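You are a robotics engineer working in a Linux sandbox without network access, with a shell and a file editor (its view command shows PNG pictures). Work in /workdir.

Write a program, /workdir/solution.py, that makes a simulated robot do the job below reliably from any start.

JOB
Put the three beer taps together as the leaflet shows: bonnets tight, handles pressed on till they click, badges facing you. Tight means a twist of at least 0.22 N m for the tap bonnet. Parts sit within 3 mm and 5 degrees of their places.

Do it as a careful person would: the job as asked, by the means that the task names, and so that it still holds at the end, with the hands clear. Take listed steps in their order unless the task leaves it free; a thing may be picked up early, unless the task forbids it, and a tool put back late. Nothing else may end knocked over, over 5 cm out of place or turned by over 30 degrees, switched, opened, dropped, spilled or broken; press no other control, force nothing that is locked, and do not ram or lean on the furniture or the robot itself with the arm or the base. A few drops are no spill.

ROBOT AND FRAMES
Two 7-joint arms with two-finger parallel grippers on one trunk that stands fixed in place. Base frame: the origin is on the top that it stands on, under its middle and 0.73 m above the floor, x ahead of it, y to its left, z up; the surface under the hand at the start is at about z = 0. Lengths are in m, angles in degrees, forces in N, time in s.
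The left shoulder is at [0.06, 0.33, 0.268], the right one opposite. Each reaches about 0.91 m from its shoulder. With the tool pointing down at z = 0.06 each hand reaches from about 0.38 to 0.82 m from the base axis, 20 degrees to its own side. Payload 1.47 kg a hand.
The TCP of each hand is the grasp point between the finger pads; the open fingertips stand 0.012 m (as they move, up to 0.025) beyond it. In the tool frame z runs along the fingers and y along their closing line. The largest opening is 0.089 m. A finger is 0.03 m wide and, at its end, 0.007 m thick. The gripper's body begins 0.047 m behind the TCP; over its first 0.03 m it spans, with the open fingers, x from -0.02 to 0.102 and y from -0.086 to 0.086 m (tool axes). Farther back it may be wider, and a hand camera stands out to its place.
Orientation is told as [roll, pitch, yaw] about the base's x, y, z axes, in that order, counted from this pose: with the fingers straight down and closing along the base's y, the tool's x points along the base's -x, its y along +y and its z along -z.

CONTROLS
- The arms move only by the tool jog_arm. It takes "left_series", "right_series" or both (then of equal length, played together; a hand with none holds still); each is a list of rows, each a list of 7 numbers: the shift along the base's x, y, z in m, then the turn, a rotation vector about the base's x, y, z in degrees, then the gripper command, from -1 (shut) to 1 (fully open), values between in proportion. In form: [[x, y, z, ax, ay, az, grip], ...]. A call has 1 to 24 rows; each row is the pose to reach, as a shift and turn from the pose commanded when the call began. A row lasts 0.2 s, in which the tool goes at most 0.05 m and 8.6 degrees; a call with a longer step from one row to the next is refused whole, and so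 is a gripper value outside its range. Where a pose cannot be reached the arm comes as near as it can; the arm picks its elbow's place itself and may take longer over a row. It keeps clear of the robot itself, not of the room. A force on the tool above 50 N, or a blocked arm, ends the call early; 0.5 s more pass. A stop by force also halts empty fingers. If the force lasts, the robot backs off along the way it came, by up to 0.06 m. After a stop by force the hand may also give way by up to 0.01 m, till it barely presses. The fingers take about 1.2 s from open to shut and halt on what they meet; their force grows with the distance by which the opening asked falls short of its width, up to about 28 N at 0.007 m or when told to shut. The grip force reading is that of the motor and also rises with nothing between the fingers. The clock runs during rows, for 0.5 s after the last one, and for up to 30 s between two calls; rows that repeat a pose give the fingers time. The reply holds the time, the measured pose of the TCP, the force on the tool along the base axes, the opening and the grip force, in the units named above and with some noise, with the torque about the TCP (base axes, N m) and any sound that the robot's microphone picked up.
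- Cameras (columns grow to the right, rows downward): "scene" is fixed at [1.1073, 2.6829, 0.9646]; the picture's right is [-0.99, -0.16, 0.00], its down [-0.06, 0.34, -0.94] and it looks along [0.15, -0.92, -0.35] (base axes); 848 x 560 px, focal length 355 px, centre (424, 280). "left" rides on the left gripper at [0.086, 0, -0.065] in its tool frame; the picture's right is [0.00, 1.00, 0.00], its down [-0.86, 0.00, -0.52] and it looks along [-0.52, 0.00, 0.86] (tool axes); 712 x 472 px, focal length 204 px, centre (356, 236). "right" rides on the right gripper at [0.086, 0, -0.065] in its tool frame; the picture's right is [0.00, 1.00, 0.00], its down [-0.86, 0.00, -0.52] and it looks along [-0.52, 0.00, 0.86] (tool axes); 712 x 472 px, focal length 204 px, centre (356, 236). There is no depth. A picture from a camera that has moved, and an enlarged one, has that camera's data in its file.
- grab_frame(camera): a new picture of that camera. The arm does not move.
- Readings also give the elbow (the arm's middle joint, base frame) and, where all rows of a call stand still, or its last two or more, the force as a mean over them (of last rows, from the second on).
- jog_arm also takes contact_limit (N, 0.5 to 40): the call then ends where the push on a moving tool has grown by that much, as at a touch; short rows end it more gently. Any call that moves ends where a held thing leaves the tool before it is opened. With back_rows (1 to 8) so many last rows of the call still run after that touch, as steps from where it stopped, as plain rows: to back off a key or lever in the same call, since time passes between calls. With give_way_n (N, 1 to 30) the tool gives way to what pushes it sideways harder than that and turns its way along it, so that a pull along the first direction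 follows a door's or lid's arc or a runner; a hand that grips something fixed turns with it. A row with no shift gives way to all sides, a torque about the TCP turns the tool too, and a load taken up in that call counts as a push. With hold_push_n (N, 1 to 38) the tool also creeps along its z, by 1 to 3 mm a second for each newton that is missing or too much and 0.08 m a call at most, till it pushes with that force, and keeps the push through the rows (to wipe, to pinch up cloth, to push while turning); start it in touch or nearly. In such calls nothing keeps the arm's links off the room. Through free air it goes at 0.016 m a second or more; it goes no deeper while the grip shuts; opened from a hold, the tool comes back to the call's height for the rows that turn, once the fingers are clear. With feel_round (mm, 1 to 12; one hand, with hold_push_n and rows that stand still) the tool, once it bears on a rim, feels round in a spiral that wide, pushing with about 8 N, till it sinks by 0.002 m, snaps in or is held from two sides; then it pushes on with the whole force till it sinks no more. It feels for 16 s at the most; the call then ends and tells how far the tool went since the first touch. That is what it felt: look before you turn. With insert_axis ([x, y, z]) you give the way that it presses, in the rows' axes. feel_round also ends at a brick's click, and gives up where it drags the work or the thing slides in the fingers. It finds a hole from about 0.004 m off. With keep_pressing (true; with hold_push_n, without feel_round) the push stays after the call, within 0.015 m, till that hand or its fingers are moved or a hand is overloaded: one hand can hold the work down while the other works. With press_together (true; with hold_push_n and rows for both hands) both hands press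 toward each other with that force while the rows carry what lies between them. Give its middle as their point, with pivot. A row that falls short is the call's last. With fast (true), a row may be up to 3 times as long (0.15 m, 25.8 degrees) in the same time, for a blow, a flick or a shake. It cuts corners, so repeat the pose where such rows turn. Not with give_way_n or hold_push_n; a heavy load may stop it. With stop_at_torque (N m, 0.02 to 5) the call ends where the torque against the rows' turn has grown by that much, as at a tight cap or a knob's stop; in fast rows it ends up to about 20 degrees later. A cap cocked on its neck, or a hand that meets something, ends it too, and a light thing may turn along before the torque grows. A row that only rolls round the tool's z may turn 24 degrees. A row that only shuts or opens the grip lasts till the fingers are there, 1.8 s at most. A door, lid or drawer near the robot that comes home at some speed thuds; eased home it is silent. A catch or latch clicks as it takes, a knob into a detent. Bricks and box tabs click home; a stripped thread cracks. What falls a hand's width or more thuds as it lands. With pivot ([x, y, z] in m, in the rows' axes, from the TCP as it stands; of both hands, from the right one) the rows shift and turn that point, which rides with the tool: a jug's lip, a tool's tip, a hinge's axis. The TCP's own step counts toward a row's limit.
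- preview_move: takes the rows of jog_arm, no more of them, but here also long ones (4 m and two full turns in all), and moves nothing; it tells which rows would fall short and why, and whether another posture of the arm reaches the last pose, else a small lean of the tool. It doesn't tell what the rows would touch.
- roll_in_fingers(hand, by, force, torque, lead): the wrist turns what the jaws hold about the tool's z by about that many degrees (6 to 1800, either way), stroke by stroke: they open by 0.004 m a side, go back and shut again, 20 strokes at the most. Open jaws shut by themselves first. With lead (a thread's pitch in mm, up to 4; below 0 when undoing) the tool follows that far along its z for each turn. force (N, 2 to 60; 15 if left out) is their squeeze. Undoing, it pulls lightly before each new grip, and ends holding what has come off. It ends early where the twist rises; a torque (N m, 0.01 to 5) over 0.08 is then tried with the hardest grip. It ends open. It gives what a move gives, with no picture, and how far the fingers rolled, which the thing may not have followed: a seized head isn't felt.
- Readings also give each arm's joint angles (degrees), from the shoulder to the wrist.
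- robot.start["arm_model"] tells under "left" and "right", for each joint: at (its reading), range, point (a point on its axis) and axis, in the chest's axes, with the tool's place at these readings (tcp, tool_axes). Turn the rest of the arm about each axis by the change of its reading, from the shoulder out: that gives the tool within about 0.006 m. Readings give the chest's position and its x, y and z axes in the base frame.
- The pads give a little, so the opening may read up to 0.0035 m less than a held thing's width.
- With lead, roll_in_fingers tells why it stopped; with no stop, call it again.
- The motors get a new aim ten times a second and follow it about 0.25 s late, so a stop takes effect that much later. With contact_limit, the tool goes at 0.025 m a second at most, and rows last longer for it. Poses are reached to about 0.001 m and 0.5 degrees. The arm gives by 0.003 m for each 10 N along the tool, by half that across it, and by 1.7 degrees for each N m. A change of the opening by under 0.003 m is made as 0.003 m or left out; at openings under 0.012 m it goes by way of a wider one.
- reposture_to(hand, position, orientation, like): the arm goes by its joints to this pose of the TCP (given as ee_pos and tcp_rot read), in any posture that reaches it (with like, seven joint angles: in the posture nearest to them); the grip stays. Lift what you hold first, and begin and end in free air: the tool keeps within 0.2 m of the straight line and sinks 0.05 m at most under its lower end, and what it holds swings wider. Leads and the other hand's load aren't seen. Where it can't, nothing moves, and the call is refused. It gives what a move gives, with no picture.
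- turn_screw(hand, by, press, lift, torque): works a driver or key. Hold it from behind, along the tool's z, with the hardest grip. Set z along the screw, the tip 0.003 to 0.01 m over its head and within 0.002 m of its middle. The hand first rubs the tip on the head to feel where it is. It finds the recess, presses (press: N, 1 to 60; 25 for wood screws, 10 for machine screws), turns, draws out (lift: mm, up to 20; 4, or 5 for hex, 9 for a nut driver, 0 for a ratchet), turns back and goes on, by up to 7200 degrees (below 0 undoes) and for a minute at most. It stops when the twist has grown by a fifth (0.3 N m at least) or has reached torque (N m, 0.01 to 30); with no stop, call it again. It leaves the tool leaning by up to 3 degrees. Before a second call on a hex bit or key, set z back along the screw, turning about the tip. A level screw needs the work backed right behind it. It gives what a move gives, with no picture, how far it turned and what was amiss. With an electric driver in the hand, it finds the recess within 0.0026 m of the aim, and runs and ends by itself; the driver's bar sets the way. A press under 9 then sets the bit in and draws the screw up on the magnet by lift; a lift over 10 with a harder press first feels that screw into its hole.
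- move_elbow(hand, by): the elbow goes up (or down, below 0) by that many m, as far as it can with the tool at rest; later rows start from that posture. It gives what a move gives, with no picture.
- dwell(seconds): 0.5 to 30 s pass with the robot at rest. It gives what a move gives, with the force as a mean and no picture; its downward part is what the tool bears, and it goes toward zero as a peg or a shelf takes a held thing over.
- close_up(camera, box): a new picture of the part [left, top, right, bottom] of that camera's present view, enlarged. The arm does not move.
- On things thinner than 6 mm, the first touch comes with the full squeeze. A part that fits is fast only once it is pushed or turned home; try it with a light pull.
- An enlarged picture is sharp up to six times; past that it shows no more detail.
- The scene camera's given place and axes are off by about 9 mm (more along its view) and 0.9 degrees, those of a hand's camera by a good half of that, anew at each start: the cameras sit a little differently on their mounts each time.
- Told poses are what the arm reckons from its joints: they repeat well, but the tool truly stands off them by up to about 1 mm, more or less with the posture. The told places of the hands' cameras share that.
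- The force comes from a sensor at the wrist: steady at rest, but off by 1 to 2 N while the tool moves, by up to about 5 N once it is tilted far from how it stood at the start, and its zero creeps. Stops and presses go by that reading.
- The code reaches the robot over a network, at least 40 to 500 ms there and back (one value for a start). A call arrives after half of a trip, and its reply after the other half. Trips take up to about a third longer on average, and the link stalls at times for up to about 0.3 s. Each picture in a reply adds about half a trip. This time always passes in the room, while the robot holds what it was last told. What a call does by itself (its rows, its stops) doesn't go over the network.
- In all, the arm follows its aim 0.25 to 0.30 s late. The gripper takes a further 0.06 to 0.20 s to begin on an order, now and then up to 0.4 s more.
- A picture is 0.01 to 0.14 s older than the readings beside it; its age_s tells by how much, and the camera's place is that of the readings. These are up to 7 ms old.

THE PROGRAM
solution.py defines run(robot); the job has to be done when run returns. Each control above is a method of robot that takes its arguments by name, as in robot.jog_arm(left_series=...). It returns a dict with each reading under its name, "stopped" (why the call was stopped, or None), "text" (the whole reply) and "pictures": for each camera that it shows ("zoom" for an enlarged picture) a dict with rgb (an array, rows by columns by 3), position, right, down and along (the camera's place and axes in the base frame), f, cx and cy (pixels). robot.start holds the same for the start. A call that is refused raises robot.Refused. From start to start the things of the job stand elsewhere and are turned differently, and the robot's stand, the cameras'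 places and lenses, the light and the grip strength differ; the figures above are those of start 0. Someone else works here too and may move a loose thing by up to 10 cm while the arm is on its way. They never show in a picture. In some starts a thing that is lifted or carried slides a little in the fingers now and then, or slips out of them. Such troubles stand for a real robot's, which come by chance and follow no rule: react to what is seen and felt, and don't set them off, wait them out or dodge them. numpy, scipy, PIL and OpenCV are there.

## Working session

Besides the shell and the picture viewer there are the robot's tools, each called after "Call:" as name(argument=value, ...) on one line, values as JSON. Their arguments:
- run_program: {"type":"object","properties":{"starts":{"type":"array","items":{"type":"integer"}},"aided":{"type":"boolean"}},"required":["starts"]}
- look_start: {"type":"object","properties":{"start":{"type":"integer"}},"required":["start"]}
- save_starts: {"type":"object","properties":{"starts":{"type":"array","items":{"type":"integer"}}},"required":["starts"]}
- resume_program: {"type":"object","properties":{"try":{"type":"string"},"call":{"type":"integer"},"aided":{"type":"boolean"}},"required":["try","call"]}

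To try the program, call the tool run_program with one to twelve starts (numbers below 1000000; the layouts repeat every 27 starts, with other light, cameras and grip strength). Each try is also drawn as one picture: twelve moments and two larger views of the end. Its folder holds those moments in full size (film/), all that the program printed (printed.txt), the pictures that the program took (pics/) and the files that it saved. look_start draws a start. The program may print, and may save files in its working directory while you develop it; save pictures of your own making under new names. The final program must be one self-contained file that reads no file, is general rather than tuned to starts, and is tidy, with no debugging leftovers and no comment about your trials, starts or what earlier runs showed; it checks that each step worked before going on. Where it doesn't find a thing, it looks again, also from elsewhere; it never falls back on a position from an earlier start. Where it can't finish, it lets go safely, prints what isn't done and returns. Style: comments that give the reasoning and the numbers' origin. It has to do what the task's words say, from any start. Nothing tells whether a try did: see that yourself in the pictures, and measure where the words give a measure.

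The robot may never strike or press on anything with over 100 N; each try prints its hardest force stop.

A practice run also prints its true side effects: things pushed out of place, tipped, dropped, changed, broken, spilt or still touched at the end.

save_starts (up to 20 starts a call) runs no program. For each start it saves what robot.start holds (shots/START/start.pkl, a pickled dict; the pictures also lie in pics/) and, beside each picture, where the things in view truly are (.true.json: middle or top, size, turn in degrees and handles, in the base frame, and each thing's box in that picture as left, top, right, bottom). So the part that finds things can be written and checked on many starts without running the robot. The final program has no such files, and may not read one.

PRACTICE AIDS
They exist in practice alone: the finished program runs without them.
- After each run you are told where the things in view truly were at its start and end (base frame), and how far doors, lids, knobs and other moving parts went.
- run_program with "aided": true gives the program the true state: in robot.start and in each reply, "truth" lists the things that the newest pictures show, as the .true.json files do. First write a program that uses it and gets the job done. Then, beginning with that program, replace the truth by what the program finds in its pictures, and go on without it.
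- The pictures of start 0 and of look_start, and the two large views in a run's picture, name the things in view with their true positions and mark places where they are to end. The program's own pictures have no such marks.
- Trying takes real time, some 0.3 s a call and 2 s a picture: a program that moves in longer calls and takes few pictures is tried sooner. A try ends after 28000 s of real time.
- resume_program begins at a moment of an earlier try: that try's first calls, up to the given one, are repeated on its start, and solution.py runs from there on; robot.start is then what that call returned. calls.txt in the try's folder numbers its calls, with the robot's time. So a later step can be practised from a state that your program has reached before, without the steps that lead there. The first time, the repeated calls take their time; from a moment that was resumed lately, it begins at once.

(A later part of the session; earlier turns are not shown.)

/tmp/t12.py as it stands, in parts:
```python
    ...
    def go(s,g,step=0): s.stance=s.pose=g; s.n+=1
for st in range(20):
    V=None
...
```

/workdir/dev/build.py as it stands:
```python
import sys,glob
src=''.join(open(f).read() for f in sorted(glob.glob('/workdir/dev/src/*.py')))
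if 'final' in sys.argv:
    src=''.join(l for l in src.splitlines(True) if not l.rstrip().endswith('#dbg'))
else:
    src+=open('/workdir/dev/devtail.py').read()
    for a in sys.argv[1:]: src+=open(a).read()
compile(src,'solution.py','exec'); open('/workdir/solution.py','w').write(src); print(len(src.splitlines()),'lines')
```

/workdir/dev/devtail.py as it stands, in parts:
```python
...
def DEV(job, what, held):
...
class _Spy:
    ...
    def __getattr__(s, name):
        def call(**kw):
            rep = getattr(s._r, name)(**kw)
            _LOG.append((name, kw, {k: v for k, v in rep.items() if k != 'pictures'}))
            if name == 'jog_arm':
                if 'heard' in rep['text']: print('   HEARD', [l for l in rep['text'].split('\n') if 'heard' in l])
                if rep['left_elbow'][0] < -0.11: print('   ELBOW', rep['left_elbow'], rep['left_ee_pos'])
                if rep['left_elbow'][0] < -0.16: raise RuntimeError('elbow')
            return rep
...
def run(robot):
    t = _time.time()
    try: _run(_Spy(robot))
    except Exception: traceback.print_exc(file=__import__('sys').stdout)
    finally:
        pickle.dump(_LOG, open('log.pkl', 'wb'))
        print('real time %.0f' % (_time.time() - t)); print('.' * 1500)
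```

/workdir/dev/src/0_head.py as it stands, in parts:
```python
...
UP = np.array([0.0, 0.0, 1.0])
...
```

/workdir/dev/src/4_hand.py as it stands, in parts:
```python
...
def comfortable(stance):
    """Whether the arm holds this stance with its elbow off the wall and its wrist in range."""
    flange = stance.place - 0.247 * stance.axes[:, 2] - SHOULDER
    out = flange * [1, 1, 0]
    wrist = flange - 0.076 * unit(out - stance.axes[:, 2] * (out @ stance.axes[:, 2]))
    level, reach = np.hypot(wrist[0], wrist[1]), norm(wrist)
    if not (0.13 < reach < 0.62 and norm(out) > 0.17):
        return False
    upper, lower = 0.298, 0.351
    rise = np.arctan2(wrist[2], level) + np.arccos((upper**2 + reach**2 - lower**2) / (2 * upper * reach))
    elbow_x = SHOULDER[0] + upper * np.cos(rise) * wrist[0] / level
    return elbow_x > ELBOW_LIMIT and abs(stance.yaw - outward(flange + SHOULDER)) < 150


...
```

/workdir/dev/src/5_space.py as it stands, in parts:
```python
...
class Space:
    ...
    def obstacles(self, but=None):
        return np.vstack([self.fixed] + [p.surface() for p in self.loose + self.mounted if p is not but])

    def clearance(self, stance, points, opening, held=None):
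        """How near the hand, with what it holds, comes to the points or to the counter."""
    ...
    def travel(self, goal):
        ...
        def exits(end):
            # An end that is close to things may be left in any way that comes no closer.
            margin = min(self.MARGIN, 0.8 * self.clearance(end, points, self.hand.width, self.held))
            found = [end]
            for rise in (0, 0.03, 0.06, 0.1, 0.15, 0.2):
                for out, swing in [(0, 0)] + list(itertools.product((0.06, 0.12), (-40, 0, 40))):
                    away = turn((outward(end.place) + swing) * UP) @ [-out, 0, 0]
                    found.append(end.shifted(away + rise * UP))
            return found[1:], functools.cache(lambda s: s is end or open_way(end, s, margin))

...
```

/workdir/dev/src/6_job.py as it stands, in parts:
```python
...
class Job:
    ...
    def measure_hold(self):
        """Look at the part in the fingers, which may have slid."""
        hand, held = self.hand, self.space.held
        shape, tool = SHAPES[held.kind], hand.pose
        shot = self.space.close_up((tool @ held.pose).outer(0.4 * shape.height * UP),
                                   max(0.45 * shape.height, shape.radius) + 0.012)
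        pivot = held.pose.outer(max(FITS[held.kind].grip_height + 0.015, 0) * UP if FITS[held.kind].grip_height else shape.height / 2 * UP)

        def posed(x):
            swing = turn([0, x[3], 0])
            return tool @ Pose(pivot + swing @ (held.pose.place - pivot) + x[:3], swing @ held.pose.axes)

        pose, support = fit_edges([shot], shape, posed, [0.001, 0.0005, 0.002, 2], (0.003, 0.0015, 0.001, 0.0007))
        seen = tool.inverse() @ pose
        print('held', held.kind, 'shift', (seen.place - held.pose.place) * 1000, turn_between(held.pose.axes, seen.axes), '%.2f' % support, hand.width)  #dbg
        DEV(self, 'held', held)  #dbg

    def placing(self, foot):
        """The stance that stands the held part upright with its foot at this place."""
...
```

View /workdir/runs/023_start0/film.png

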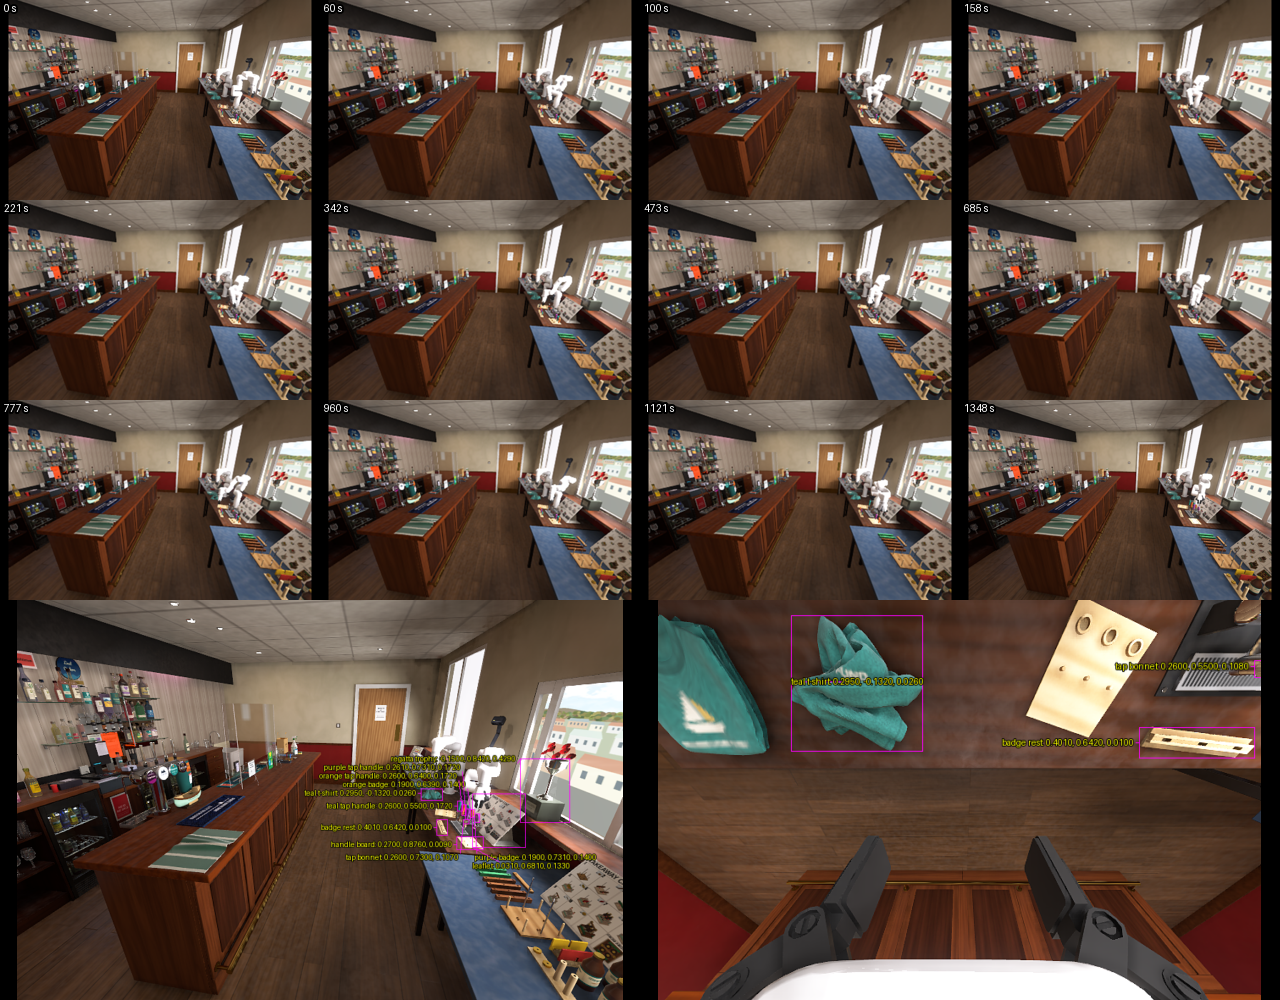

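```bash
cd /workdir; cut -c1-230 runs/023_start0/printed.txt | head -260
```

```text
mount 385 [ 3.34 -1.06  8.92] [ 0.17 -0.25 -0.56]
mount 2119 [ 3.53 -1.95  8.94] [ 0.07 -0.25 -0.6 ]
tap [260.23 550.   104.92] 0.80 [190.4  549.93 115.67] 0.70
tap [260.42 639.87 104.97] 0.84 [190.39 640.03 115.75] 0.78
tap [260.45 729.77 104.9 ] 0.82 [190.05 730.03 115.44] 0.69
stock [('piston', None, 195, 293, 7), ('piston', None, 227, 398, 7), ('piston', None, 211, 346, 7), ('seal', None, 289, 379, 7), ('seal', None, 273, 327, 7), ('seal', None, 258, 274, 7), ('bonnet', None, 333, 309, 7), ('bonnet', N
colours ('teal', 'orange', 'purple')
===== piston left 54.5
located piston None [226.82 398.7    6.88] moved [-0.57 -0.18 -0.74] 0.79
grip piston yaw -173 lean 15 [ 0.7   0.01 -0.28] 0.0087 27.6 [ 0.  -0.1  0. ] elbow [-0.0377, 0.258, 0.5401] [-30.5, -33.9, 13.9, 172.4, 5.4, 55.2, -16.2]
held piston shift [ 1.89  0.36 -1.51] [0.   0.06 0.  ] 0.96 0.0087
     truth-minus-belief [ 1.81 -0.32  0.82] tilt 0
down piston depth 0.7 of 30.0 [0.  0.4 0.2] stopped in row 1 (left hand): the force on the tool changed 
FELT depth 18.9 [-2.49 -0.3  11.06] 0]]
stopped in row 1 (left hand): it sank and bears again, or is held from two sides; the commanded pose is now the measured one stopped in row 1 (left hand): it sank and bears again, or is held from two sides; the commanded pose is n
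   press [ 1.3  0.7 -0.5] [-0.8 -0.5  5.8] False None
   press [ 0.6  1.1 -2.7] [ 0.6 -0.7  5.8] False None
   press [ 0.3 -0.1 -5.6] [0.3 1.5 5.5] False None
   press [ 0.4  0.4 -8.9] [ 0.1 -0.2  5.8] False None
   press [  0.2   0.  -11.3] [0.3 0.7 6.1] False None
   press [  0.5   0.1 -12. ] [-0.9 -3.2 13.7] False None
seated at [-1.99 -0.2  -0.94]
stem [-0.03 -0.55 47.07] 0.85
===== piston middle 110.2
located piston None [211.06 345.94   7.05] moved [-0.42 -0.08 -0.48] 0.80
grip piston yaw -189 lean 20 [0.22 0.08 0.17] 0.0087 27.7 [-0.2 -0.2 -0.1] elbow [-0.0591, 0.2681, 0.5341] [-19.2, -36.0, 21.6, 172.7, 9.5, 61.4, -18.6]
held piston shift [ 1.16  0.22 -1.34] [0.   0.17 0.  ] 0.94 0.0087
     truth-minus-belief [ 0.84 -0.13  1.15] tilt 0
down piston depth 1.7 of 30.0 [-0.1 -0.1 -0.1] stopped in row 1 (left hand): the force on the tool changed 
FELT depth 10.7 [ 0.03  0.43 19.28] 0]]
stopped in row 1 (left hand): it sank and bears again, or is held from two sides; the commanded pose is now the measured one stopped in row 1 (left hand): it sank and bears again, or is held from two sides; the commanded pose is n
   press [-0.3  0.2 -0.1] [-2.2 -2.3  7.4] False None
   press [-0.5  0.  -2.4] [-2.5 -0.8  8.1] False None
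   press [-0.7 -0.3 -5. ] [-2.2 -0.5  7.9] False None
   press [-0.7 -0.3 -8.3] [-2.5 -0.6  8. ] False None
   press [ -0.6   0.2 -11.3] [-2.7 -1.1  7.8] False None
   press [ -0.7   0.  -14.5] [-0.7 -0.2  7. ] False None
   press [ -0.6  -0.1 -17.3] [-2.8 -0.8  8.4] False None
   press [ -0.6   0.1 -20.2] [-3.2 -1.   9.3] False None
   press [ -0.6   0.1 -20.2] [-3.3 -2.8 15.8] False None
seated at [-0.57  0.53 -0.92]
stem [ 0.01  0.22 46.6 ] 0.87
===== piston right 166.3
   ELBOW [-0.1222, 0.264, 0.4941] [0.2174, 0.2818, 0.1535]
located piston None [195.68 293.48   7.45] moved [ 0.02 -0.29 -0.49] 0.93
   ELBOW [-0.117, 0.2671, 0.4989] [0.2125, 0.2841, 0.125]
grip piston yaw -210 lean 20 [ 0.07  0.24 -0.12] 0.0087 26.6 [-0.1 -0.4 -0.3] elbow [-0.105, 0.271, 0.509] [-9.3, -43.7, 37.3, 173.9, 21.3, 65.8, -27.9]
   ELBOW [-0.1289, 0.2719, 0.491] [0.1968, 0.2927, 0.1068]
held piston shift [-0.08  0.47 -0.4 ] [0.   0.03 0.  ] 0.94 0.0087
     truth-minus-belief [-0.87 -0.23  0.85] tilt 0
down piston depth 4.6 of 30.0 [ 0.1  0.8 -1.5] stopped in row 1 (left hand): the force on the tool changed 
   press [0.5 0.1 0. ] [-0.4 -1.4  3.7] False None
   press [ 0.6  0.3 -0.7] [-1.  -2.3  8.2] False None
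   press [ 0.4  0.1 -3.1] [-1.  -1.   8.3] False None
   press [ 0.2  0.3 -4.5] [-0.5 -1.8 10.8] False None
   press [ 0.3  0.1 -6.4] [-1.4 -1.4 12. ] False None
   press [ 0.4 -0.1 -9.4] [-1.  -1.  11.6] False None
   press [  0.1  -0.2 -12.4] [ 0.1 -0.1 11.1] False None
   press [ -0.3  -0.2 -15.4] [-0.4 -0.3 11.7] False None
   press [ -0.1  -0.2 -19.4] [ 0.4 -0.4 11.1] False None
   press [  0.2  -0.2 -21.2] [-0.3 -0.6 11.7] False None
   press [  0.   -0.3 -24.7] [ 0.2 -0.1 11.4] False None
   press [ -0.1   0.  -25.8] [-0.5 -1.2 14.3] False None
   press [  0.    0.2 -25.8] [-1.9 -3.4 20.8] False None
seated at [-0.13  0.53 -0.35]
stem [ 0.49  0.4  47.11] 0.87
===== seal left 226.9
located seal None [289.87 379.91   7.43] moved [ 0.15 -0.07 -0.21] 1.00
grip seal yaw -183 lean 0 [-0.27 -0.21 -0.71] 0.0213 16.1 [-0.3 -0.4 -0.5] elbow [0.02, 0.2611, 0.5549] [-37.6, -22.9, 34.8, 174.6, 29.1, 27.6, -34.1]
held seal shift [-0.84  0.35  1.57] [-0.    0.59 -0.  ] 0.94 0.0213
     truth-minus-belief [-0.64  0.24 -1.03] tilt 0
down seal depth 46.2 of 47.1 [-0.1  0.   1. ] None
   press [ 0.4  0.5 -0.1] [-1.1 -1.4  6.6] False None
seated at [0.37 0.65 0.81]
stem [-0.57 -0.81 46.34] 0.89
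check seal [-0.08  0.03 -0.63] 0.80
===== seal middle 275.6
located seal None [273.66 327.25   7.06] moved [-0.16  0.01 -0.47] 1.00
grip seal yaw -196 lean 0 [-0.76 -0.35 -0.03] 0.0221 18.9 [-0.1  0.4  0.3] elbow [-0.0251, 0.2771, 0.548] [-17.5, -28.0, 29.0, 179.1, 28.6, 28.7, -32.6]
held seal shift [-1.23  0.84 -0.25] [ 0.    0.68 -0.  ] 0.93 0.0221
     truth-minus-belief [-1.1  -0.45  0.85] tilt 0
down seal depth 46.0 of 46.6 [0.  0.1 0.2] None
   press [ 0.2  0.5 -1.3] [-0.6 -0.6  3.4] False None
   press [ 0.2  0.7 -1.3] [-1.7 -2.   9.9] False None
seated at [ 0.41  0.72 -0.72]
stem [-0.82  0.04 47.73] 0.88
check seal [-0.3   0.36  0.99] 0.77
===== seal right 324.1
located seal None [257.88 274.58   7.3 ] moved [-0.13 -0.09 -0.34] 1.00
grip seal yaw -211 lean 0 [ 0.12 -0.38 -0.17] 0.0213 16.5 [-0.2  0.  -0.2] elbow [-0.0449, 0.313, 0.5459] [2.0, -30.0, 23.5, 180.9, 24.3, 29.2, -29.6]
held seal shift [-0.06  0.52  0.15] [-0.    0.21  0.  ] 0.99 0.0213
     truth-minus-belief [-0.28  0.05  0.1 ] tilt 1
down seal depth 46.9 of 47.1 [-0.1 -0.2 -0.1] None
   press [ 0.1  0.3 -0.5] [-1.1 -1.6  4.9] False None
seated at [ 0.36  0.53 -0.3 ]
stem [ 0.61  0.33 46.66] 0.85
check seal [ 0.3   0.33 -0.25] 0.79
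===== bonnet left 370.8
located bonnet None [351.29 367.63   7.67] moved [ 0.79  0.03 -0.09] 0.91
grip bonnet yaw -143 lean 0 [-0.19  0.17  0.09] 0.0356 27.8 [-0.1 -0.6  0.3] elbow [0.0739, 0.3129, 0.5649] [-29.4, -8.6, 24.3, 164.6, 8.1, 23.5, 24.7]
held bonnet shift [ 0.18  0.07 -0.16] [-0.   -0.16 -0.  ] 0.98 0.0356
down bonnet depth 46.1 of 46.3 [0.  0.4 0.3] None
   press [ 0.2  0.9 -2.1] [ 0.3  3.3 -0.5] False None
   press [ 0.2  1.  -2.1] [-3.1 -2.3  8.1] False None
seated at [ 0.39  0.82 -1.85]
   press [0.  0.1 0. ] [-2.2 -3.1  7.4] False None
   stroke 170 [260.3 550.  126.1] [-1.3 -2.3  5.4] [0.04, 0.01, 0.04] 0.0361 None False
   press [0. 0. 0.] [-2.   1.1  4.6] False None
   press [0.  0.  0.1] [-2.3 -2.8  7.9] False None
   stroke 340 [260.6 549.7 126.3] [ 1.3 -1.5  4.7] [-0.01, 0.05, 0.04] 0.0356 None False
   stroke 510 [260.3 549.9 126.3] [-0.8 -0.7  3.9] [0.03, 0.01, 0.04] 0.0353 None False
   stroke 680 [260.2 550.3 126.8] [-0.7 -0.8  3.1] [-0.01, 0.05, 0.03] 0.0361 None False
   stroke 850 [260.4 550.2 126. ] [0.1 0.2 0. ] [-0.01, 0.01, 0.01] 0.0356 None False
   stroke 1020 [260.4 550.2 126.3] [0.7 0.6 0.5] [-0.08, 0.18, 0.0] 0.0353 None False
   stroke 1075 [260.4 550.2 126.3] [ 0.5 -0.3  1.5] [0.08, 0.0, 0.0] 0.0356 stopped in row 8 (left hand): the torque grew by the amount asked; the commanded pose is now the measured one False
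twists [ 0.03 -0.01  0.1   0.24  0.4 ]
stem [-0.45 -0.53 47.06] 0.87
check bonnet [0.61 0.62 0.97] 0.76
===== bonnet middle 538.6
located bonnet None [333.26 309.53   7.42] moved [ 0.15  0.25 -0.15] 0.96
grip bonnet yaw -244 lean 0 [ 0.54 -0.53  0.14] 0.0347 27.7 [ 0.4 -0.5 -0.3] elbow [0.0532, 0.3261, 0.566] [0.5, -11.5, 4.3, 168.4, 2.5, 23.3, -61.5]
held bonnet shift [ 1.3   0.57 -0.36] [-0.  -0.4 -0. ] 1.00 0.0347
     truth-minus-belief [ 1.54 -0.32  0.48] tilt 0
down bonnet depth 47.6 of 47.7 [0.3 0.2 0.1] None
   press [ 0.3  0.5 -0.8] [-1.1 -1.4  5.3] False None
seated at [ 0.49  0.1  -0.65]
   press [0. 0. 0.] [-0.9 -2.2  4.6] False None
   press [0. 0. 0.] [-1.8 -3.3  6.9] False None
   stroke 170 [260.2 640.3 125.7] [-1.   0.4  3.7] [0.0, 0.13, 0.05] 0.0356 None False
   press [0. 0. 0.] [-1.7 -3.1  7. ] False None
   stroke 340 [259.9 640.5 126.3] [-3.3 -0.2  4.7] [0.08, 0.09, 0.04] 0.0361 None False
   stroke 510 [260.2 640.2 126.6] [-0.7  2.4  2.1] [0.05, 0.09, 0.0] 0.0353 None False
   stroke 680 [260.1 640.3 126.2] [-3.3 -1.1  3.3] [0.11, 0.07, 0.04] 0.0356 None False
   stroke 850 [260.1 640.2 125.9] [ 0.2  3.1 -0.4] [0.09, 0.2, 0.05] 0.0361 None False
   stroke 1020 [259.9 640.5 125.9] [-1.7  3.1  0.6] [0.11, 0.1, 0.03] 0.0353 None False
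   stroke 1078 [260.2 638.6 126.7] [-0.1 -0.3  0.9] [0.09, 0.09, -0.17] 0.0356 stopped in row 9 (left hand): the torque grew by the amount asked; the commanded pose is now the measured one False
twists [0.36]
stem [-0.98 -0.3  46.49] 0.91
check bonnet [ 0.61 -0.12  0.45] 0.75
===== bonnet right 710.7
located bonnet None [316.12 251.35   7.68] moved [0.35 0.31 0.17] 0.93
grip bonnet yaw -212 lean 0 [ 0.38 -0.15  0.18] 0.0 22.4 [ 0.4 -0.1  0.1] elbow [0.0429, 0.326, 0.565] [10.2, -13.2, 8.2, 169.9, 4.9, 23.2, -18.4]
TROUBLE bonnet right the fingers did not close on the bonnet 0]] 0.0501
===== bonnet right 735.6
located bonnet None [316.12 251.35   7.68] moved [0. 0. 0.] 0.00
stock [('collar', None, 304, 821, 8), ('collar', None, 303, 876, 7), ('collar', None, 301, 931, 7), ('handle', 'teal', 237, 874, 8), ('handle', 'orange', 235, 929, 8), ('handle', 'purple', 238, 819, 8), ('badge', 'teal', 411, 731,
located bonnet None [322.91 329.38   7.16] moved [ 0.21 -0.06 -0.12] 0.97
grip bonnet yaw -195 lean 0 [ 0.09 -0.18  0.2 ] 0.0361 26.4 [ 0.6 -0.4  0.5] elbow [0.041, 0.329, 0.565] [-0.9, -13.8, 1.3, 170.7, 1.2, 23.1, -16.3]
held bonnet shift [ 0.54  0.59 -0.33] [ 0.   -0.27  0.  ] 1.00 0.0361
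     truth-minus-belief [ 0.23 -0.01  1.14] tilt 0
down bonnet depth 47.3 of 46.7 [ 0.  -0.2 -0.1] None
   press [ 0.1 -0.1 -1.8] [-0.1 -0.2  0.6] False None
   press [ 0.1 -0.1 -1.8] [-1.9 -3.5  7.2] False None
seated at [-0.09  0.1  -2.44]
   press [0. 0. 0.] [-0.7 -1.4  5.2] False None
   stroke 170 [260.5 730.3 125.6] [ 0.4 -0.2  2.1] [0.1, 0.1, 0.04] 0.0356 None False
   press [0.1 0.  0. ] [-1.1 -2.5  7.2] False None
   stroke 340 [260.4 730.3 126.2] [ 0.  -1.3  4.4] [0.06, 0.17, 0.06] 0.0347 None False
   stroke 510 [260.  730.2 126. ] [-2.6  2.4  0.3] [0.06, 0.08, 0.05] 0.0361 None False
   stroke 680 [260.2 730.1 126. ] [0.  4.1 0.4] [0.0, 0.11, 0.03] 0.0356 None False
   stroke 850 [260.2 730.2 125.8] [ 0.5  2.9 -0.1] [0.1, 0.13, 0.05] 0.0347 None False
   stroke 1020 [260.4 730.1 126.8] [-0.6  2.6  1.8] [0.08, 0.14, 0.03] 0.0361 None False
   stroke 1083 [260.3 729.1 126.1] [-1.   0.3  0.5] [0.12, 0.16, -0.2] 0.0347 stopped in row 9 (left hand): the torque grew by the amount asked; the commanded pose is now the measured one False
twists [0.05 0.08 0.15 0.38]
stem [ 0.51  0.3  46.72] 0.88
check bonnet [-0.61 -0.34  0.73] 0.76
===== collar left 926.5
located collar None [301.78 931.42   7.59] moved [ 0.11  0.1  -0.29] 0.91
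grip collar yaw -142 lean 0 [ 0.02 -0.42 -0.78] 0.0199 27.4 [ 0.7 -0.6  0.6] elbow [0.21, 0.5419, 0.413] [-49.5, 51.6, -26.8, 77.8, 25.2, 56.8, -43.4]
held collar shift [-1.25 -0.13  1.95] [0.  0.5 0. ] 0.94 0.0199
     truth-minus-belief [-1.17  0.4  -1.09] tilt 0
down collar depth 33.1 of 35.1 [0.4 0.  0.7] stopped in row 3 (left hand): the force on the tool changed 
   press [0.4 0.4 0. ] [-1.4 -1.3  6.9] False None
   press [0.4 0.4 0. ] [-3.2 -2.2 13.2] False None
   press [ 0.5  0.4 -0.3] [-2.6 -4.7 18.3] False None
   press [ 0.5  0.2 -0.9] [-0.8 -2.4 18.7] False None
   press [ 0.4  0.1 -1. ] [ 1.1  0.5 17.8] False None
seated at [0.87 0.43 0.97]
stem [-0.39 -0.59 46.97] 0.88
check collar [ 0.25 -0.33  0.91] 0.80
===== collar middle 977.8
located collar None [303.58 876.67   7.97] moved [ 0.25  0.39 -0.03] 0.88
grip collar yaw -159 lean 0 [ 0.02 -0.07  0.34] 0.0196 27.4 [ 0.4 -0.8  0.4] elbow [0.214, 0.505, 0.4541] [-42.5, 42.2, -28.3, 95.1, 25.0, 48.8, -60.1]
held collar shift [-0.19 -0.1   0.64] [-0.    0.51 -0.  ] 0.92 0.0196
     truth-minus-belief [-0.44  0.42 -0.17] tilt 0
down collar depth 33.4 of 34.5 [0.  0.2 0.2] stopped in row 3 (left hand): the force on the tool changed 
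   press [0.3 0.8 0.1] [-1.6 -1.7  6.3] False None
seated at [0.77 0.84 1.19]
stem [-1.04 -0.51 46.68] 0.92
check collar [0.5  0.42 0.48] 0.81
===== collar right 1021.2
located collar None [304.85 821.57   7.41] moved [-0.13  0.19 -0.69] 0.92
grip collar yaw -176 lean 0 [ 0.15  0.23 -0.1 ] 0.0199 28.1 [ 0.5 -0.6  0.3] elbow [0.1969, 0.477, 0.4879] [-40.6, 33.0, -24.7, 109.4, 19.9, 41.3, -73.3]
held collar shift [-0.08  0.02  0.28] [-0.    0.39 -0.  ] 0.99 0.0199
     truth-minus-belief [-0.2   0.27  0.19] tilt 0
down collar depth 34.2 of 34.7 [0.2 0.1 2. ] None
   press [0.1 0.2 0. ] [-0.8 -2.2  7.3] False None
seated at [-0.32  0.22  0.51]
stem [ 0.75  0.37 47.44] 0.86
check collar [-0.24 -0.14  1.51] 0.84
===== handle left 1066.0
located handle teal [237.43 874.71   7.42] moved [ 0.16  0.53 -1.17] 0.83
grip handle yaw -123 lean 0 [-0.03  0.09 -0.22] 0.0244 27.9 [ 0.2 -0.4  0.6] elbow [0.1809, 0.492, 0.4861] [-45.6, 33.8, -30.5, 102.0, 21.8, 49.8, -29.3]
held handle shift [ 1.28 -0.01 -2.17] [-0.   1.3 -0. ] 0.85 0.0244
     truth-minus-belief [-0.05 -0.2   0.38] tilt 0
down handle depth 19.8 of 23.0 [-0.1 -0.1  0.5] stopped in row 2 (left hand): the force on the tool changed 
   press [0.5 0.4 0. ] [-1.  -1.4  6. ] False None
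   press [ 1.1  0.6 -0.4] [-1.3 -1.7 11. ] False None
   press [ 0.7  0.4 -0.4] [-0.2 -1.1 15.6] False None
   press [ 1.   0.8 -0.6] [-0.9 -2.  20.9] False None
   press [ 1.1  0.7 -0.6] [-0.8 -1.7 24.1] False None
   HEARD ['heard: snap']
   press [ 0.5  0.6 -1.5] [-0.9 -2.7 30. ] True None
clicked True
seated at [0.91 1.19 1.69]
check handle [0.64 0.52 1.39] 0.79
===== handle middle 1112.9
located handle orange [235.82 929.64   7.18] moved [ 0.16  0.54 -1.15] 0.82
grip handle yaw -121 lean 0 [ 0.18 -0.04  0.41] 0.0244 27.7 [0.5 0.  0.3] elbow [0.181, 0.5311, 0.4509] [-53.2, 42.8, -27.1, 85.9, 21.6, 56.6, -27.5]
held handle shift [ 2.51  0.44 -2.96] [0.   0.83 0.  ] 0.95 0.0244
     truth-minus-belief [ 1.11 -0.32  1.21] tilt 0
down handle depth 20.5 of 22.7 [-0.3  0.1  0.9] stopped in row 2 (left hand): the force on the tool changed 
   press [ 0.5  0.7 -0.1] [-0.7 -0.7  5.6] False None
   press [ 0.8  1.2 -0.2] [-0.8 -0.6  9.8] False None
   HEARD ['heard: snap']
   press [ 0.4  0.7 -1.4] [-1.  -1.3 14.2] True None
clicked True
seated at [0.66 0.94 0.82]
check handle [0.9  0.3  1.62] 0.80
===== handle right 1160.7
located handle purple [239.2  819.84   7.81] moved [ 0.27  0.5  -0.72] 0.88
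grip handle yaw -125 lean 0 [-0.2   0.16  0.28] 0.0244 27.5 [ 0.5 -0.1  1.6] elbow [0.1479, 0.4639, 0.5191] [-49.9, 22.8, -21.1, 115.8, 11.6, 43.0, -23.1]
held handle shift [ 1.47  0.64 -2.75] [0.   0.65 0.  ] 0.92 0.0244
down handle depth 20.2 of 23.4 [-0.4  0.2  0.8] stopped in row 2 (left hand): the force on the tool changed 
   press [ 0.5  0.3 -0.2] [-0.8 -0.9  5.6] False None
   press [ 0.5  0.3 -0.3] [-0.9 -1.3 10. ] False None
   HEARD ['heard: snap']
   press [ 0.2  0.4 -1.4] [-0.8 -2.7 13.5] True None
clicked True
seated at [0.38 1.46 1.81]
check handle [0.16 0.62 1.73] 0.73
===== badge left 1203.7
located badge teal [411.42 731.42   8.2 ] moved [ 0.22  0.08 -0.02] 0.53
grip badge yaw -96 lean 0 [0.18 0.38 0.13] 0.0081 27.8 [ 0.5 -0.4  0.2] elbow [0.1771, 0.4352, 0.521] [-37.8, 21.9, -11.8, 112.4, 6.2, 46.3, 30.8]
held badge shift [ 9.28  0.25 -2.91] [0.   5.05 0.  ] 0.72 0.0081
     truth-minus-belief [-0.39  0.73 -7.19] tilt 0
down badge depth 8.8 of 16.7 [0.7 0.  0.5] stopped in row 2 (left hand): the force on the tool changed 
   press [0.1 0.1 0. ] [-0.7 -2.4  6.5] False None
   press [0.3 0.3 0.1] [-2.  -4.9 13.1] False None
   press [ 0.3 -0.2  0. ] [-2.5 -3.9 17.5] False None
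   press [ 0.1 -0.4  0. ] [-1.1 -4.  18.9] False None
   press [ 0.  -0.5 -0.1] [-1.  -4.5 20.7] False None
seated at [-0.   -0.52  7.87]
check badge [-0.15 -0.02  0.53] 0.76
===== badge middle 1255.1
located badge orange [391.9  553.22   7.96] moved [0.15 1.   0.28] 0.64
grip badge yaw -96 lean 0 [ 0.1   0.08 -0.03] 0.0081 28.3 [ 0.5 -0.5  0.5] elbow [0.102, 0.3581, 0.561] [-37.1, -0.4, 3.2, 142.3, 0.1, 37.7, 49.2]
held badge shift [ 3.17  0.29 -1.32] [-0.    1.66 -0.  ] 0.64 0.0081
     truth-minus-belief [ 0.16 -0.71  0.14] tilt 0
down badge depth 15.6 of 16.8 [-0.3  1.7  1.8] None
```

```bash
cd /workdir/dev; cat > /tmp/t14.py <<'E'
src=open('/tmp/t12.py').read().replace('for st in range(20)','for st in [7]')
try: exec(src)
except Exception as e:
    print(e,kind,i,p.pose.place,g.yaw,g.lean,out)
    goal=job.placing(m+.016*UP); print(goal.place,goal.yaw,goal.lean,comfortable(goal),sp.clearance(goal,sp.obstacles(),h.width,sp.held), comfortable(h.stance), sp.clearance(h.stance,sp.obstacles(),h.width,sp.held))
E
python3 /tmp/t14.py; head -30 ../runs/023_start0/calls.txt | cut -c1-150; ls ../runs/023_start0/pics | wc -l;  ls -la --time-style=full-iso ../runs/023_start0/pics | head -20; du -sh ../runs; df -h /workdir | tail -1
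```

```text
no clear way was found handle 0 [0.341 0.972 0.008] -128.6387405509858 -5.0 ['pis -168/15/15 c15 n7', 'pis -187/20/20 c14 n8', 'pis -208/20/20 c52 n8', 'sea -176/0/5 c14 n8', 'sea -190/0/10 c14 n7', 'sea -205/0/10 c14 n7', 'bon -135/0/0 c14 n8', 'bon -234/0/0 c15 n7', 'bon -192/0/0 c15 n8', 'col -166/0/0 c13 n7', 'col -153/0/0 c14 n7']
[0.26  0.55  0.237] -180.0 -5.0 True 0.016 True 0.01936634755563946
1 2.4 s jog_arm
2 2.7 s grab_frame
3 6.4 s jog_arm
4 6.8 s grab_frame
5 10.4 s jog_arm
6 10.9 s grab_frame
7 13.5 s jog_arm
8 14.0 s grab_frame
9 16.6 s jog_arm
10 17.0 s grab_frame
11 19.9 s jog_arm
12 20.4 s grab_frame
13 23.8 s jog_arm
14 24.2 s close_up
15 27.2 s jog_arm
16 27.6 s close_up
17 28.2 s grab_frame
18 30.4 s jog_arm
19 30.9 s close_up
20 31.6 s grab_frame
21 34.0 s jog_arm
22 34.4 s close_up
23 35.1 s grab_frame
24 39.1 s jog_arm
25 39.7 s close_up
26 41.7 s jog_arm
27 42.1 s close_up
28 54.5 s jog_arm
29 54.9 s close_up
30 57.4 s jog_arm
236
total 49748
drwxr-xr-x 2 agent agent  12288 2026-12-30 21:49:33.433689575 +0000 .
drwxr-xr-x 4 agent agent   4096 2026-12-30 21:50:00.663099629 +0000 ..
-rw-r--r-- 1 agent agent    197 1970-01-01 00:00:00.000000000 +0000 000_left.json
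-rw-r--r-- 1 agent agent 470118 1970-01-01 00:00:00.000000000 +0000 000_left.png
-rw-r--r-- 1 agent agent    196 1970-01-01 00:00:00.000000000 +0000 000_right.json
-rw-r--r-- 1 agent agent 462503 1970-01-01 00:00:00.000000000 +0000 000_right.png
-rw-r--r-- 1 agent agent    198 1970-01-01 00:00:00.000000000 +0000 000_scene.json
-rw-r--r-- 1 agent agent 728168 1970-01-01 00:00:00.000000000 +0000 000_scene.png
-rw-r--r-- 1 agent agent    196 1970-01-01 00:00:00.000000000 +0000 002_left.json
-rw-r--r-- 1 agent agent 480601 1970-01-01 00:00:00.000000000 +0000 002_left.png
-rw-r--r-- 1 agent agent    198 1970-01-01 00:00:00.000000000 +0000 005_left.json
-rw-r--r-- 1 agent agent 513815 1970-01-01 00:00:00.000000000 +0000 005_left.png
-rw-r--r-- 1 agent agent    200 1970-01-01 00:00:00.000000000 +0000 007_left.json
-rw-r--r-- 1 agent agent 498271 1970-01-01 00:00:00.000000000 +0000 007_left.png
-rw-r--r-- 1 agent agent    198 1970-01-01 00:00:00.000000000 +0000 010_left.json
-rw-r--r-- 1 agent agent 478128 1970-01-01 00:00:00.000000000 +0000 010_left.png
-rw-r--r-- 1 agent agent    198 1970-01-01 00:00:00.000000000 +0000 012_left.json
-rw-r--r-- 1 agent agent 492377 1970-01-01 00:00:00.000000000 +0000 012_left.png
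-rw-r--r-- 1 agent agent    202 1970-01-01 00:00:00.000000000 +0000 015_left.json
526M	../runs
/dev/vda        252G  2.0G   80G   3% /
```

```bash
cd /workdir/dev; python3 - <<'E'
p='src/5_space.py'; s=open(p).read()
s=s.replace("itertools.product((0.06, 0.12), (-40, 0, 40))","itertools.product((-0.06, 0.06, 0.12), (-40, 0, 40))")
open(p,'w').write(s)
p='src/4_hand.py'; s=open(p).read()
s=s.replace("0.13 < reach < 0.62","0.13 < reach < 0.63")
open(p,'w').write(s)
p='devtail.py'; s=open(p).read()
s=s.replace("            rep = getattr(s._r, name)(**kw)\n","            t = _time.time(); rep = getattr(s._r, name)(**kw); rep['real'] = _time.time() - t; rep['pics'] = list(rep.get('pictures', {}))\n")
s=s.replace("print('.' * 1500)","print('.' * 0)")
open(p,'w').write(s)
E
sed -i 's/for st in range(20)/for st in range(7,20)/' /tmp/t12.py; python3 /tmp/t12.py 2>&1 | cut -c1-420; python3 build.py
```

```text
7 ['pis -168/15/15 c15 n7', 'pis -187/20/20 c14 n8', 'pis -208/20/20 c52 n8', 'sea -176/0/5 c14 n8', 'sea -190/0/10 c14 n8', 'sea -205/0/10 c14 n8', 'bon -135/0/0 c14 n8', 'bon -234/0/0 c15 n7', 'bon -192/0/0 c15 n7', 'col -166/0/0 c13 n7', 'col -153/0/0 c14 n7', 'han -129/-5/-5 c13 n8', 'han -131/0/0 c55 n7', 'bad -88/0/0 c33 n9', 'bad -88/0/0 c33 n9', 'bad -88/0/0 c36 n9'] 8.0
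8 ['pis -162/5/10 c21 n7', 'pis -156/15/15 c19 n8', 'pis -187/25/25 c51 n8', 'sea -160/0/0 c14 n8', 'sea -185/0/10 c12 n8', 'sea -199/10/15 c14 n8', 'bon -154/0/0 c15 n8', 'bon -164/0/0 c13 n8', 'bon -207/0/5 c15 n8', 'col -149/0/0 c12 n7', 'col -151/0/0 c14 n7', 'han -126/0/0 c15 n8', 'han -129/0/0 c55 n7', 'bad -92/0/0 c37 n8', 'bad -92/0/0 c32 n11', 'bad -92/0/0 c28 n10'] 7.7
9 ['pis -162/5/10 c21 n7', 'pis -172/15/20 c17 n8', 'pis -187/25/25 c51 n8', 'sea -175/0/0 c12 n8', 'sea -200/0/10 c14 n8', 'sea -199/10/15 c14 n8', 'bon -163/0/0 c12 n8', 'bon -206/0/5 c15 n7', 'col -157/0/0 c14 n7', 'col -173/0/0 c13 n7', 'col -128/0/0 c12 n7', 'han -122/0/0 c27 n8', 'han -122/0/0 c55 n7', 'bad -90/0/0 c47 n8', 'bad -90/0/0 c47 n9', 'bad -90/0/0 c65 n9'] 7.8
10 ['pis -176/0/5 c12 n7', 'pis -189/5/10 c13 n7', 'pis -203/5/10 c51 n8', 'sea -181/0/0 c14 n7', 'sea -191/0/0 c14 n7', 'sea -202/0/0 c14 n7', 'bon -238/0/0 c15 n7', 'bon -202/0/0 c15 n7', 'col -155/0/0 c14 n7', 'col -171/0/0 c12 n8', 'col -126/0/0 c12 n7', 'han -120/0/0 c27 n8', 'han -120/0/0 c48 n7', 'bad -78/0/0 c26 n10', 'bad -78/0/0 c42 n10', 'bad -78/0/0 c60 n9'] 7.6
11 ['pis -209/5/10 c21 n11', 'pis -194/15/15 c18 n8', 'pis -177/15/15 c52 n8', 'sea -201/0/0 c14 n7', 'sea -204/0/0 c14 n8', 'sea -177/0/5 c14 n9', 'bon -212/0/0 c15 n7', 'bon -187/0/0 c15 n7', 'col -144/0/0 c13 n7', 'col -161/0/0 c12 n8', 'col -163/0/0 c14 n7', 'han -123/0/0 c19 n8', 'han -125/0/0 c55 n7', 'bad -99/0/0 c47 n8', 'bad -99/0/0 c46 n10', 'bad -99/0/0 c33 n10'] 8.2
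12 ['pis -167/0/5 c13 n7', 'pis -195/5/10 c14 n7', 'pis -181/5/10 c52 n8', 'sea -171/0/0 c14 n8', 'sea -207/0/0 c13 n7', 'sea -181/0/0 c14 n7', 'bon -222/0/0 c15 n7', 'bon -182/0/0 c15 n7', 'col -146/0/0 c13 n7', 'col -163/0/0 c12 n7', 'col -105/0/0 c14 n8', 'han -126/0/0 c20 n8', 'han -127/0/0 c55 n8', 'bad -73/0/0 c23 n9', 'bad -73/0/0 c42 n9', 'bad -73/0/0 c65 n9'] 7.2
13 ['pis -213/15/15 c17 n8', 'pis -175/15/20 c14 n8', 'pis -195/20/20 c52 n7', 'sea -223/0/5 c14 n8', 'sea -180/0/5 c14 n8', 'sea -194/0/5 c14 n9', 'bon -221/0/0 c12 n7', 'bon -227/0/0 c14 n8', 'bon -194/0/0 c15 n7', 'col -128/0/0 c14 n8', 'col -146/0/0 c14 n7', 'han -123/0/0 c12 n8', 'han -126/0/0 c55 n8', 'bad -111/0/0 c47 n8', 'bad -111/0/0 c34 n10', 'bad -111/0/-5 c14 n10'] 8.1
14 ['pis -216/15/15 c21 n8', 'pis -198/25/25 c19 n8', 'pis -175/25/25 c40 n8', 'sea -204/0/5 c14 n10', 'sea -191/5/10 c13 n8', 'sea -174/5/10 c14 n8', 'bon -214/0/0 c15 n7', 'bon -187/0/0 c15 n8', 'col -139/0/0 c14 n7', 'col -156/0/0 c12 n8', 'col -157/0/0 c14 n7', 'han -119/0/0 c23 n8', 'han -120/0/0 c51 n7', 'bad -85/0/0 c47 n8', 'bad -85/0/0 c48 n9', 'bad -85/0/0 c64 n9'] 6.8
15 ['pis -153/15/15 c17 n7', 'pis -170/25/25 c18 n8', 'pis -197/30/30 c41 n8', 'sea -165/0/5 c12 n8', 'sea -180/10/15 c14 n7', 'sea -197/10/15 c14 n8', 'bon -229/0/0 c12 n7', 'bon -199/0/5 c15 n8', 'col -122/0/0 c13 n8', 'col -155/0/0 c13 n8', 'col -142/0/0 c13 n7', 'han -117/0/0 c17 n8', 'han -119/0/0 c38 n7', 'bad -86/0/0 c47 n8', 'bad -86/0/0 c47 n9', 'bad -86/0/0 c51 n9'] 6.9
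16 ['pis -224/10/15 c26 n9', 'pis -210/20/20 c21 n8', 'pis -187/30/30 c41 n8', 'sea -210/0/5 c14 n7', 'sea -198/5/10 c14 n9', 'sea -182/10/15 c14 n9', 'bon -203/0/0 c14 n7', 'bon -207/0/0 c15 n8', 'bon -178/0/5 c15 n9', 'col -127/0/0 c14 n8', 'col -145/0/0 c14 n8', 'han -122/0/0 c13 n8', 'han -125/0/0 c55 n7', 'bad -96/0/0 c47 n7', 'bad -96/0/0 c48 n9', 'bad -96/0/0 c63 n9'] 8.0
17 ['pis -205/10/10 c23 n8', 'pis -191/15/15 c18 n8', 'pis -173/20/20 c52 n8', 'sea -196/0/0 c14 n7', 'sea -184/0/5 c12 n8', 'sea -171/0/5 c14 n9', 'bon -205/0/0 c15 n7', 'bon -195/0/0 c12 n8', 'bon -168/0/0 c15 n8', 'col -124/0/0 c14 n8', 'han -105/0/0 c17 n8', 'han -108/0/0 c15 n8', 'han -127/0/0 c22 n7', 'bad -88/0/0 c47 n7', 'bad -88/0/0 c47 n10', 'bad -88/0/0 c71 n9'] 11.7
18 ['pis -148/10/15 c21 n7', 'pis -179/25/25 c18 n8', 'pis -201/25/25 c51 n8', 'sea -176/0/5 c12 n8', 'sea -189/5/10 c14 n8', 'sea -205/10/15 c14 n8', 'bon -150/0/0 c14 n8', 'bon -208/0/5 c15 n8', 'col -132/0/0 c14 n8', 'col -149/0/0 c12 n7', 'col -152/0/0 c14 n7', 'han -127/0/0 c15 n8', 'han -129/0/0 c55 n8', 'bad -91/0/0 c47 n9', 'bad -91/0/0 c47 n10', 'bad -91/0/0 c48 n9'] 8.3
19 ['pis -166/10/15 c14 n7', 'pis -183/20/20 c14 n8', 'pis -202/20/20 c52 n8', 'sea -174/0/5 c13 n8', 'sea -187/0/5 c14 n8', 'sea -201/0/10 c14 n8', 'bon -235/0/0 c15 n7', 'bon -202/0/0 c15 n7', 'col -145/0/0 c14 n7', 'col -162/0/0 c12 n7', 'col -164/0/0 c14 n7', 'han -124/0/0 c19 n8', 'han -126/0/0 c55 n7', 'bad -83/0/0 c41 n9', 'bad -83/0/0 c48 n9', 'bad -83/0/0 c59 n9'] 8.4
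1164 lines
```

```bash
cd /workdir/dev; python3 - <<'E'
p='src/6_job.py'; s=open(p).read()
s=s.replace("""        DEV(self, 'held', held)  #dbg
""","""        if held.kind not in ('handle', 'badge') and support > 0.6:
            held.pose = seen
        DEV(self, 'held', held)  #dbg
""")
open(p,'w').write(s)
E
python3 build.py
```

```text
1166 lines
```

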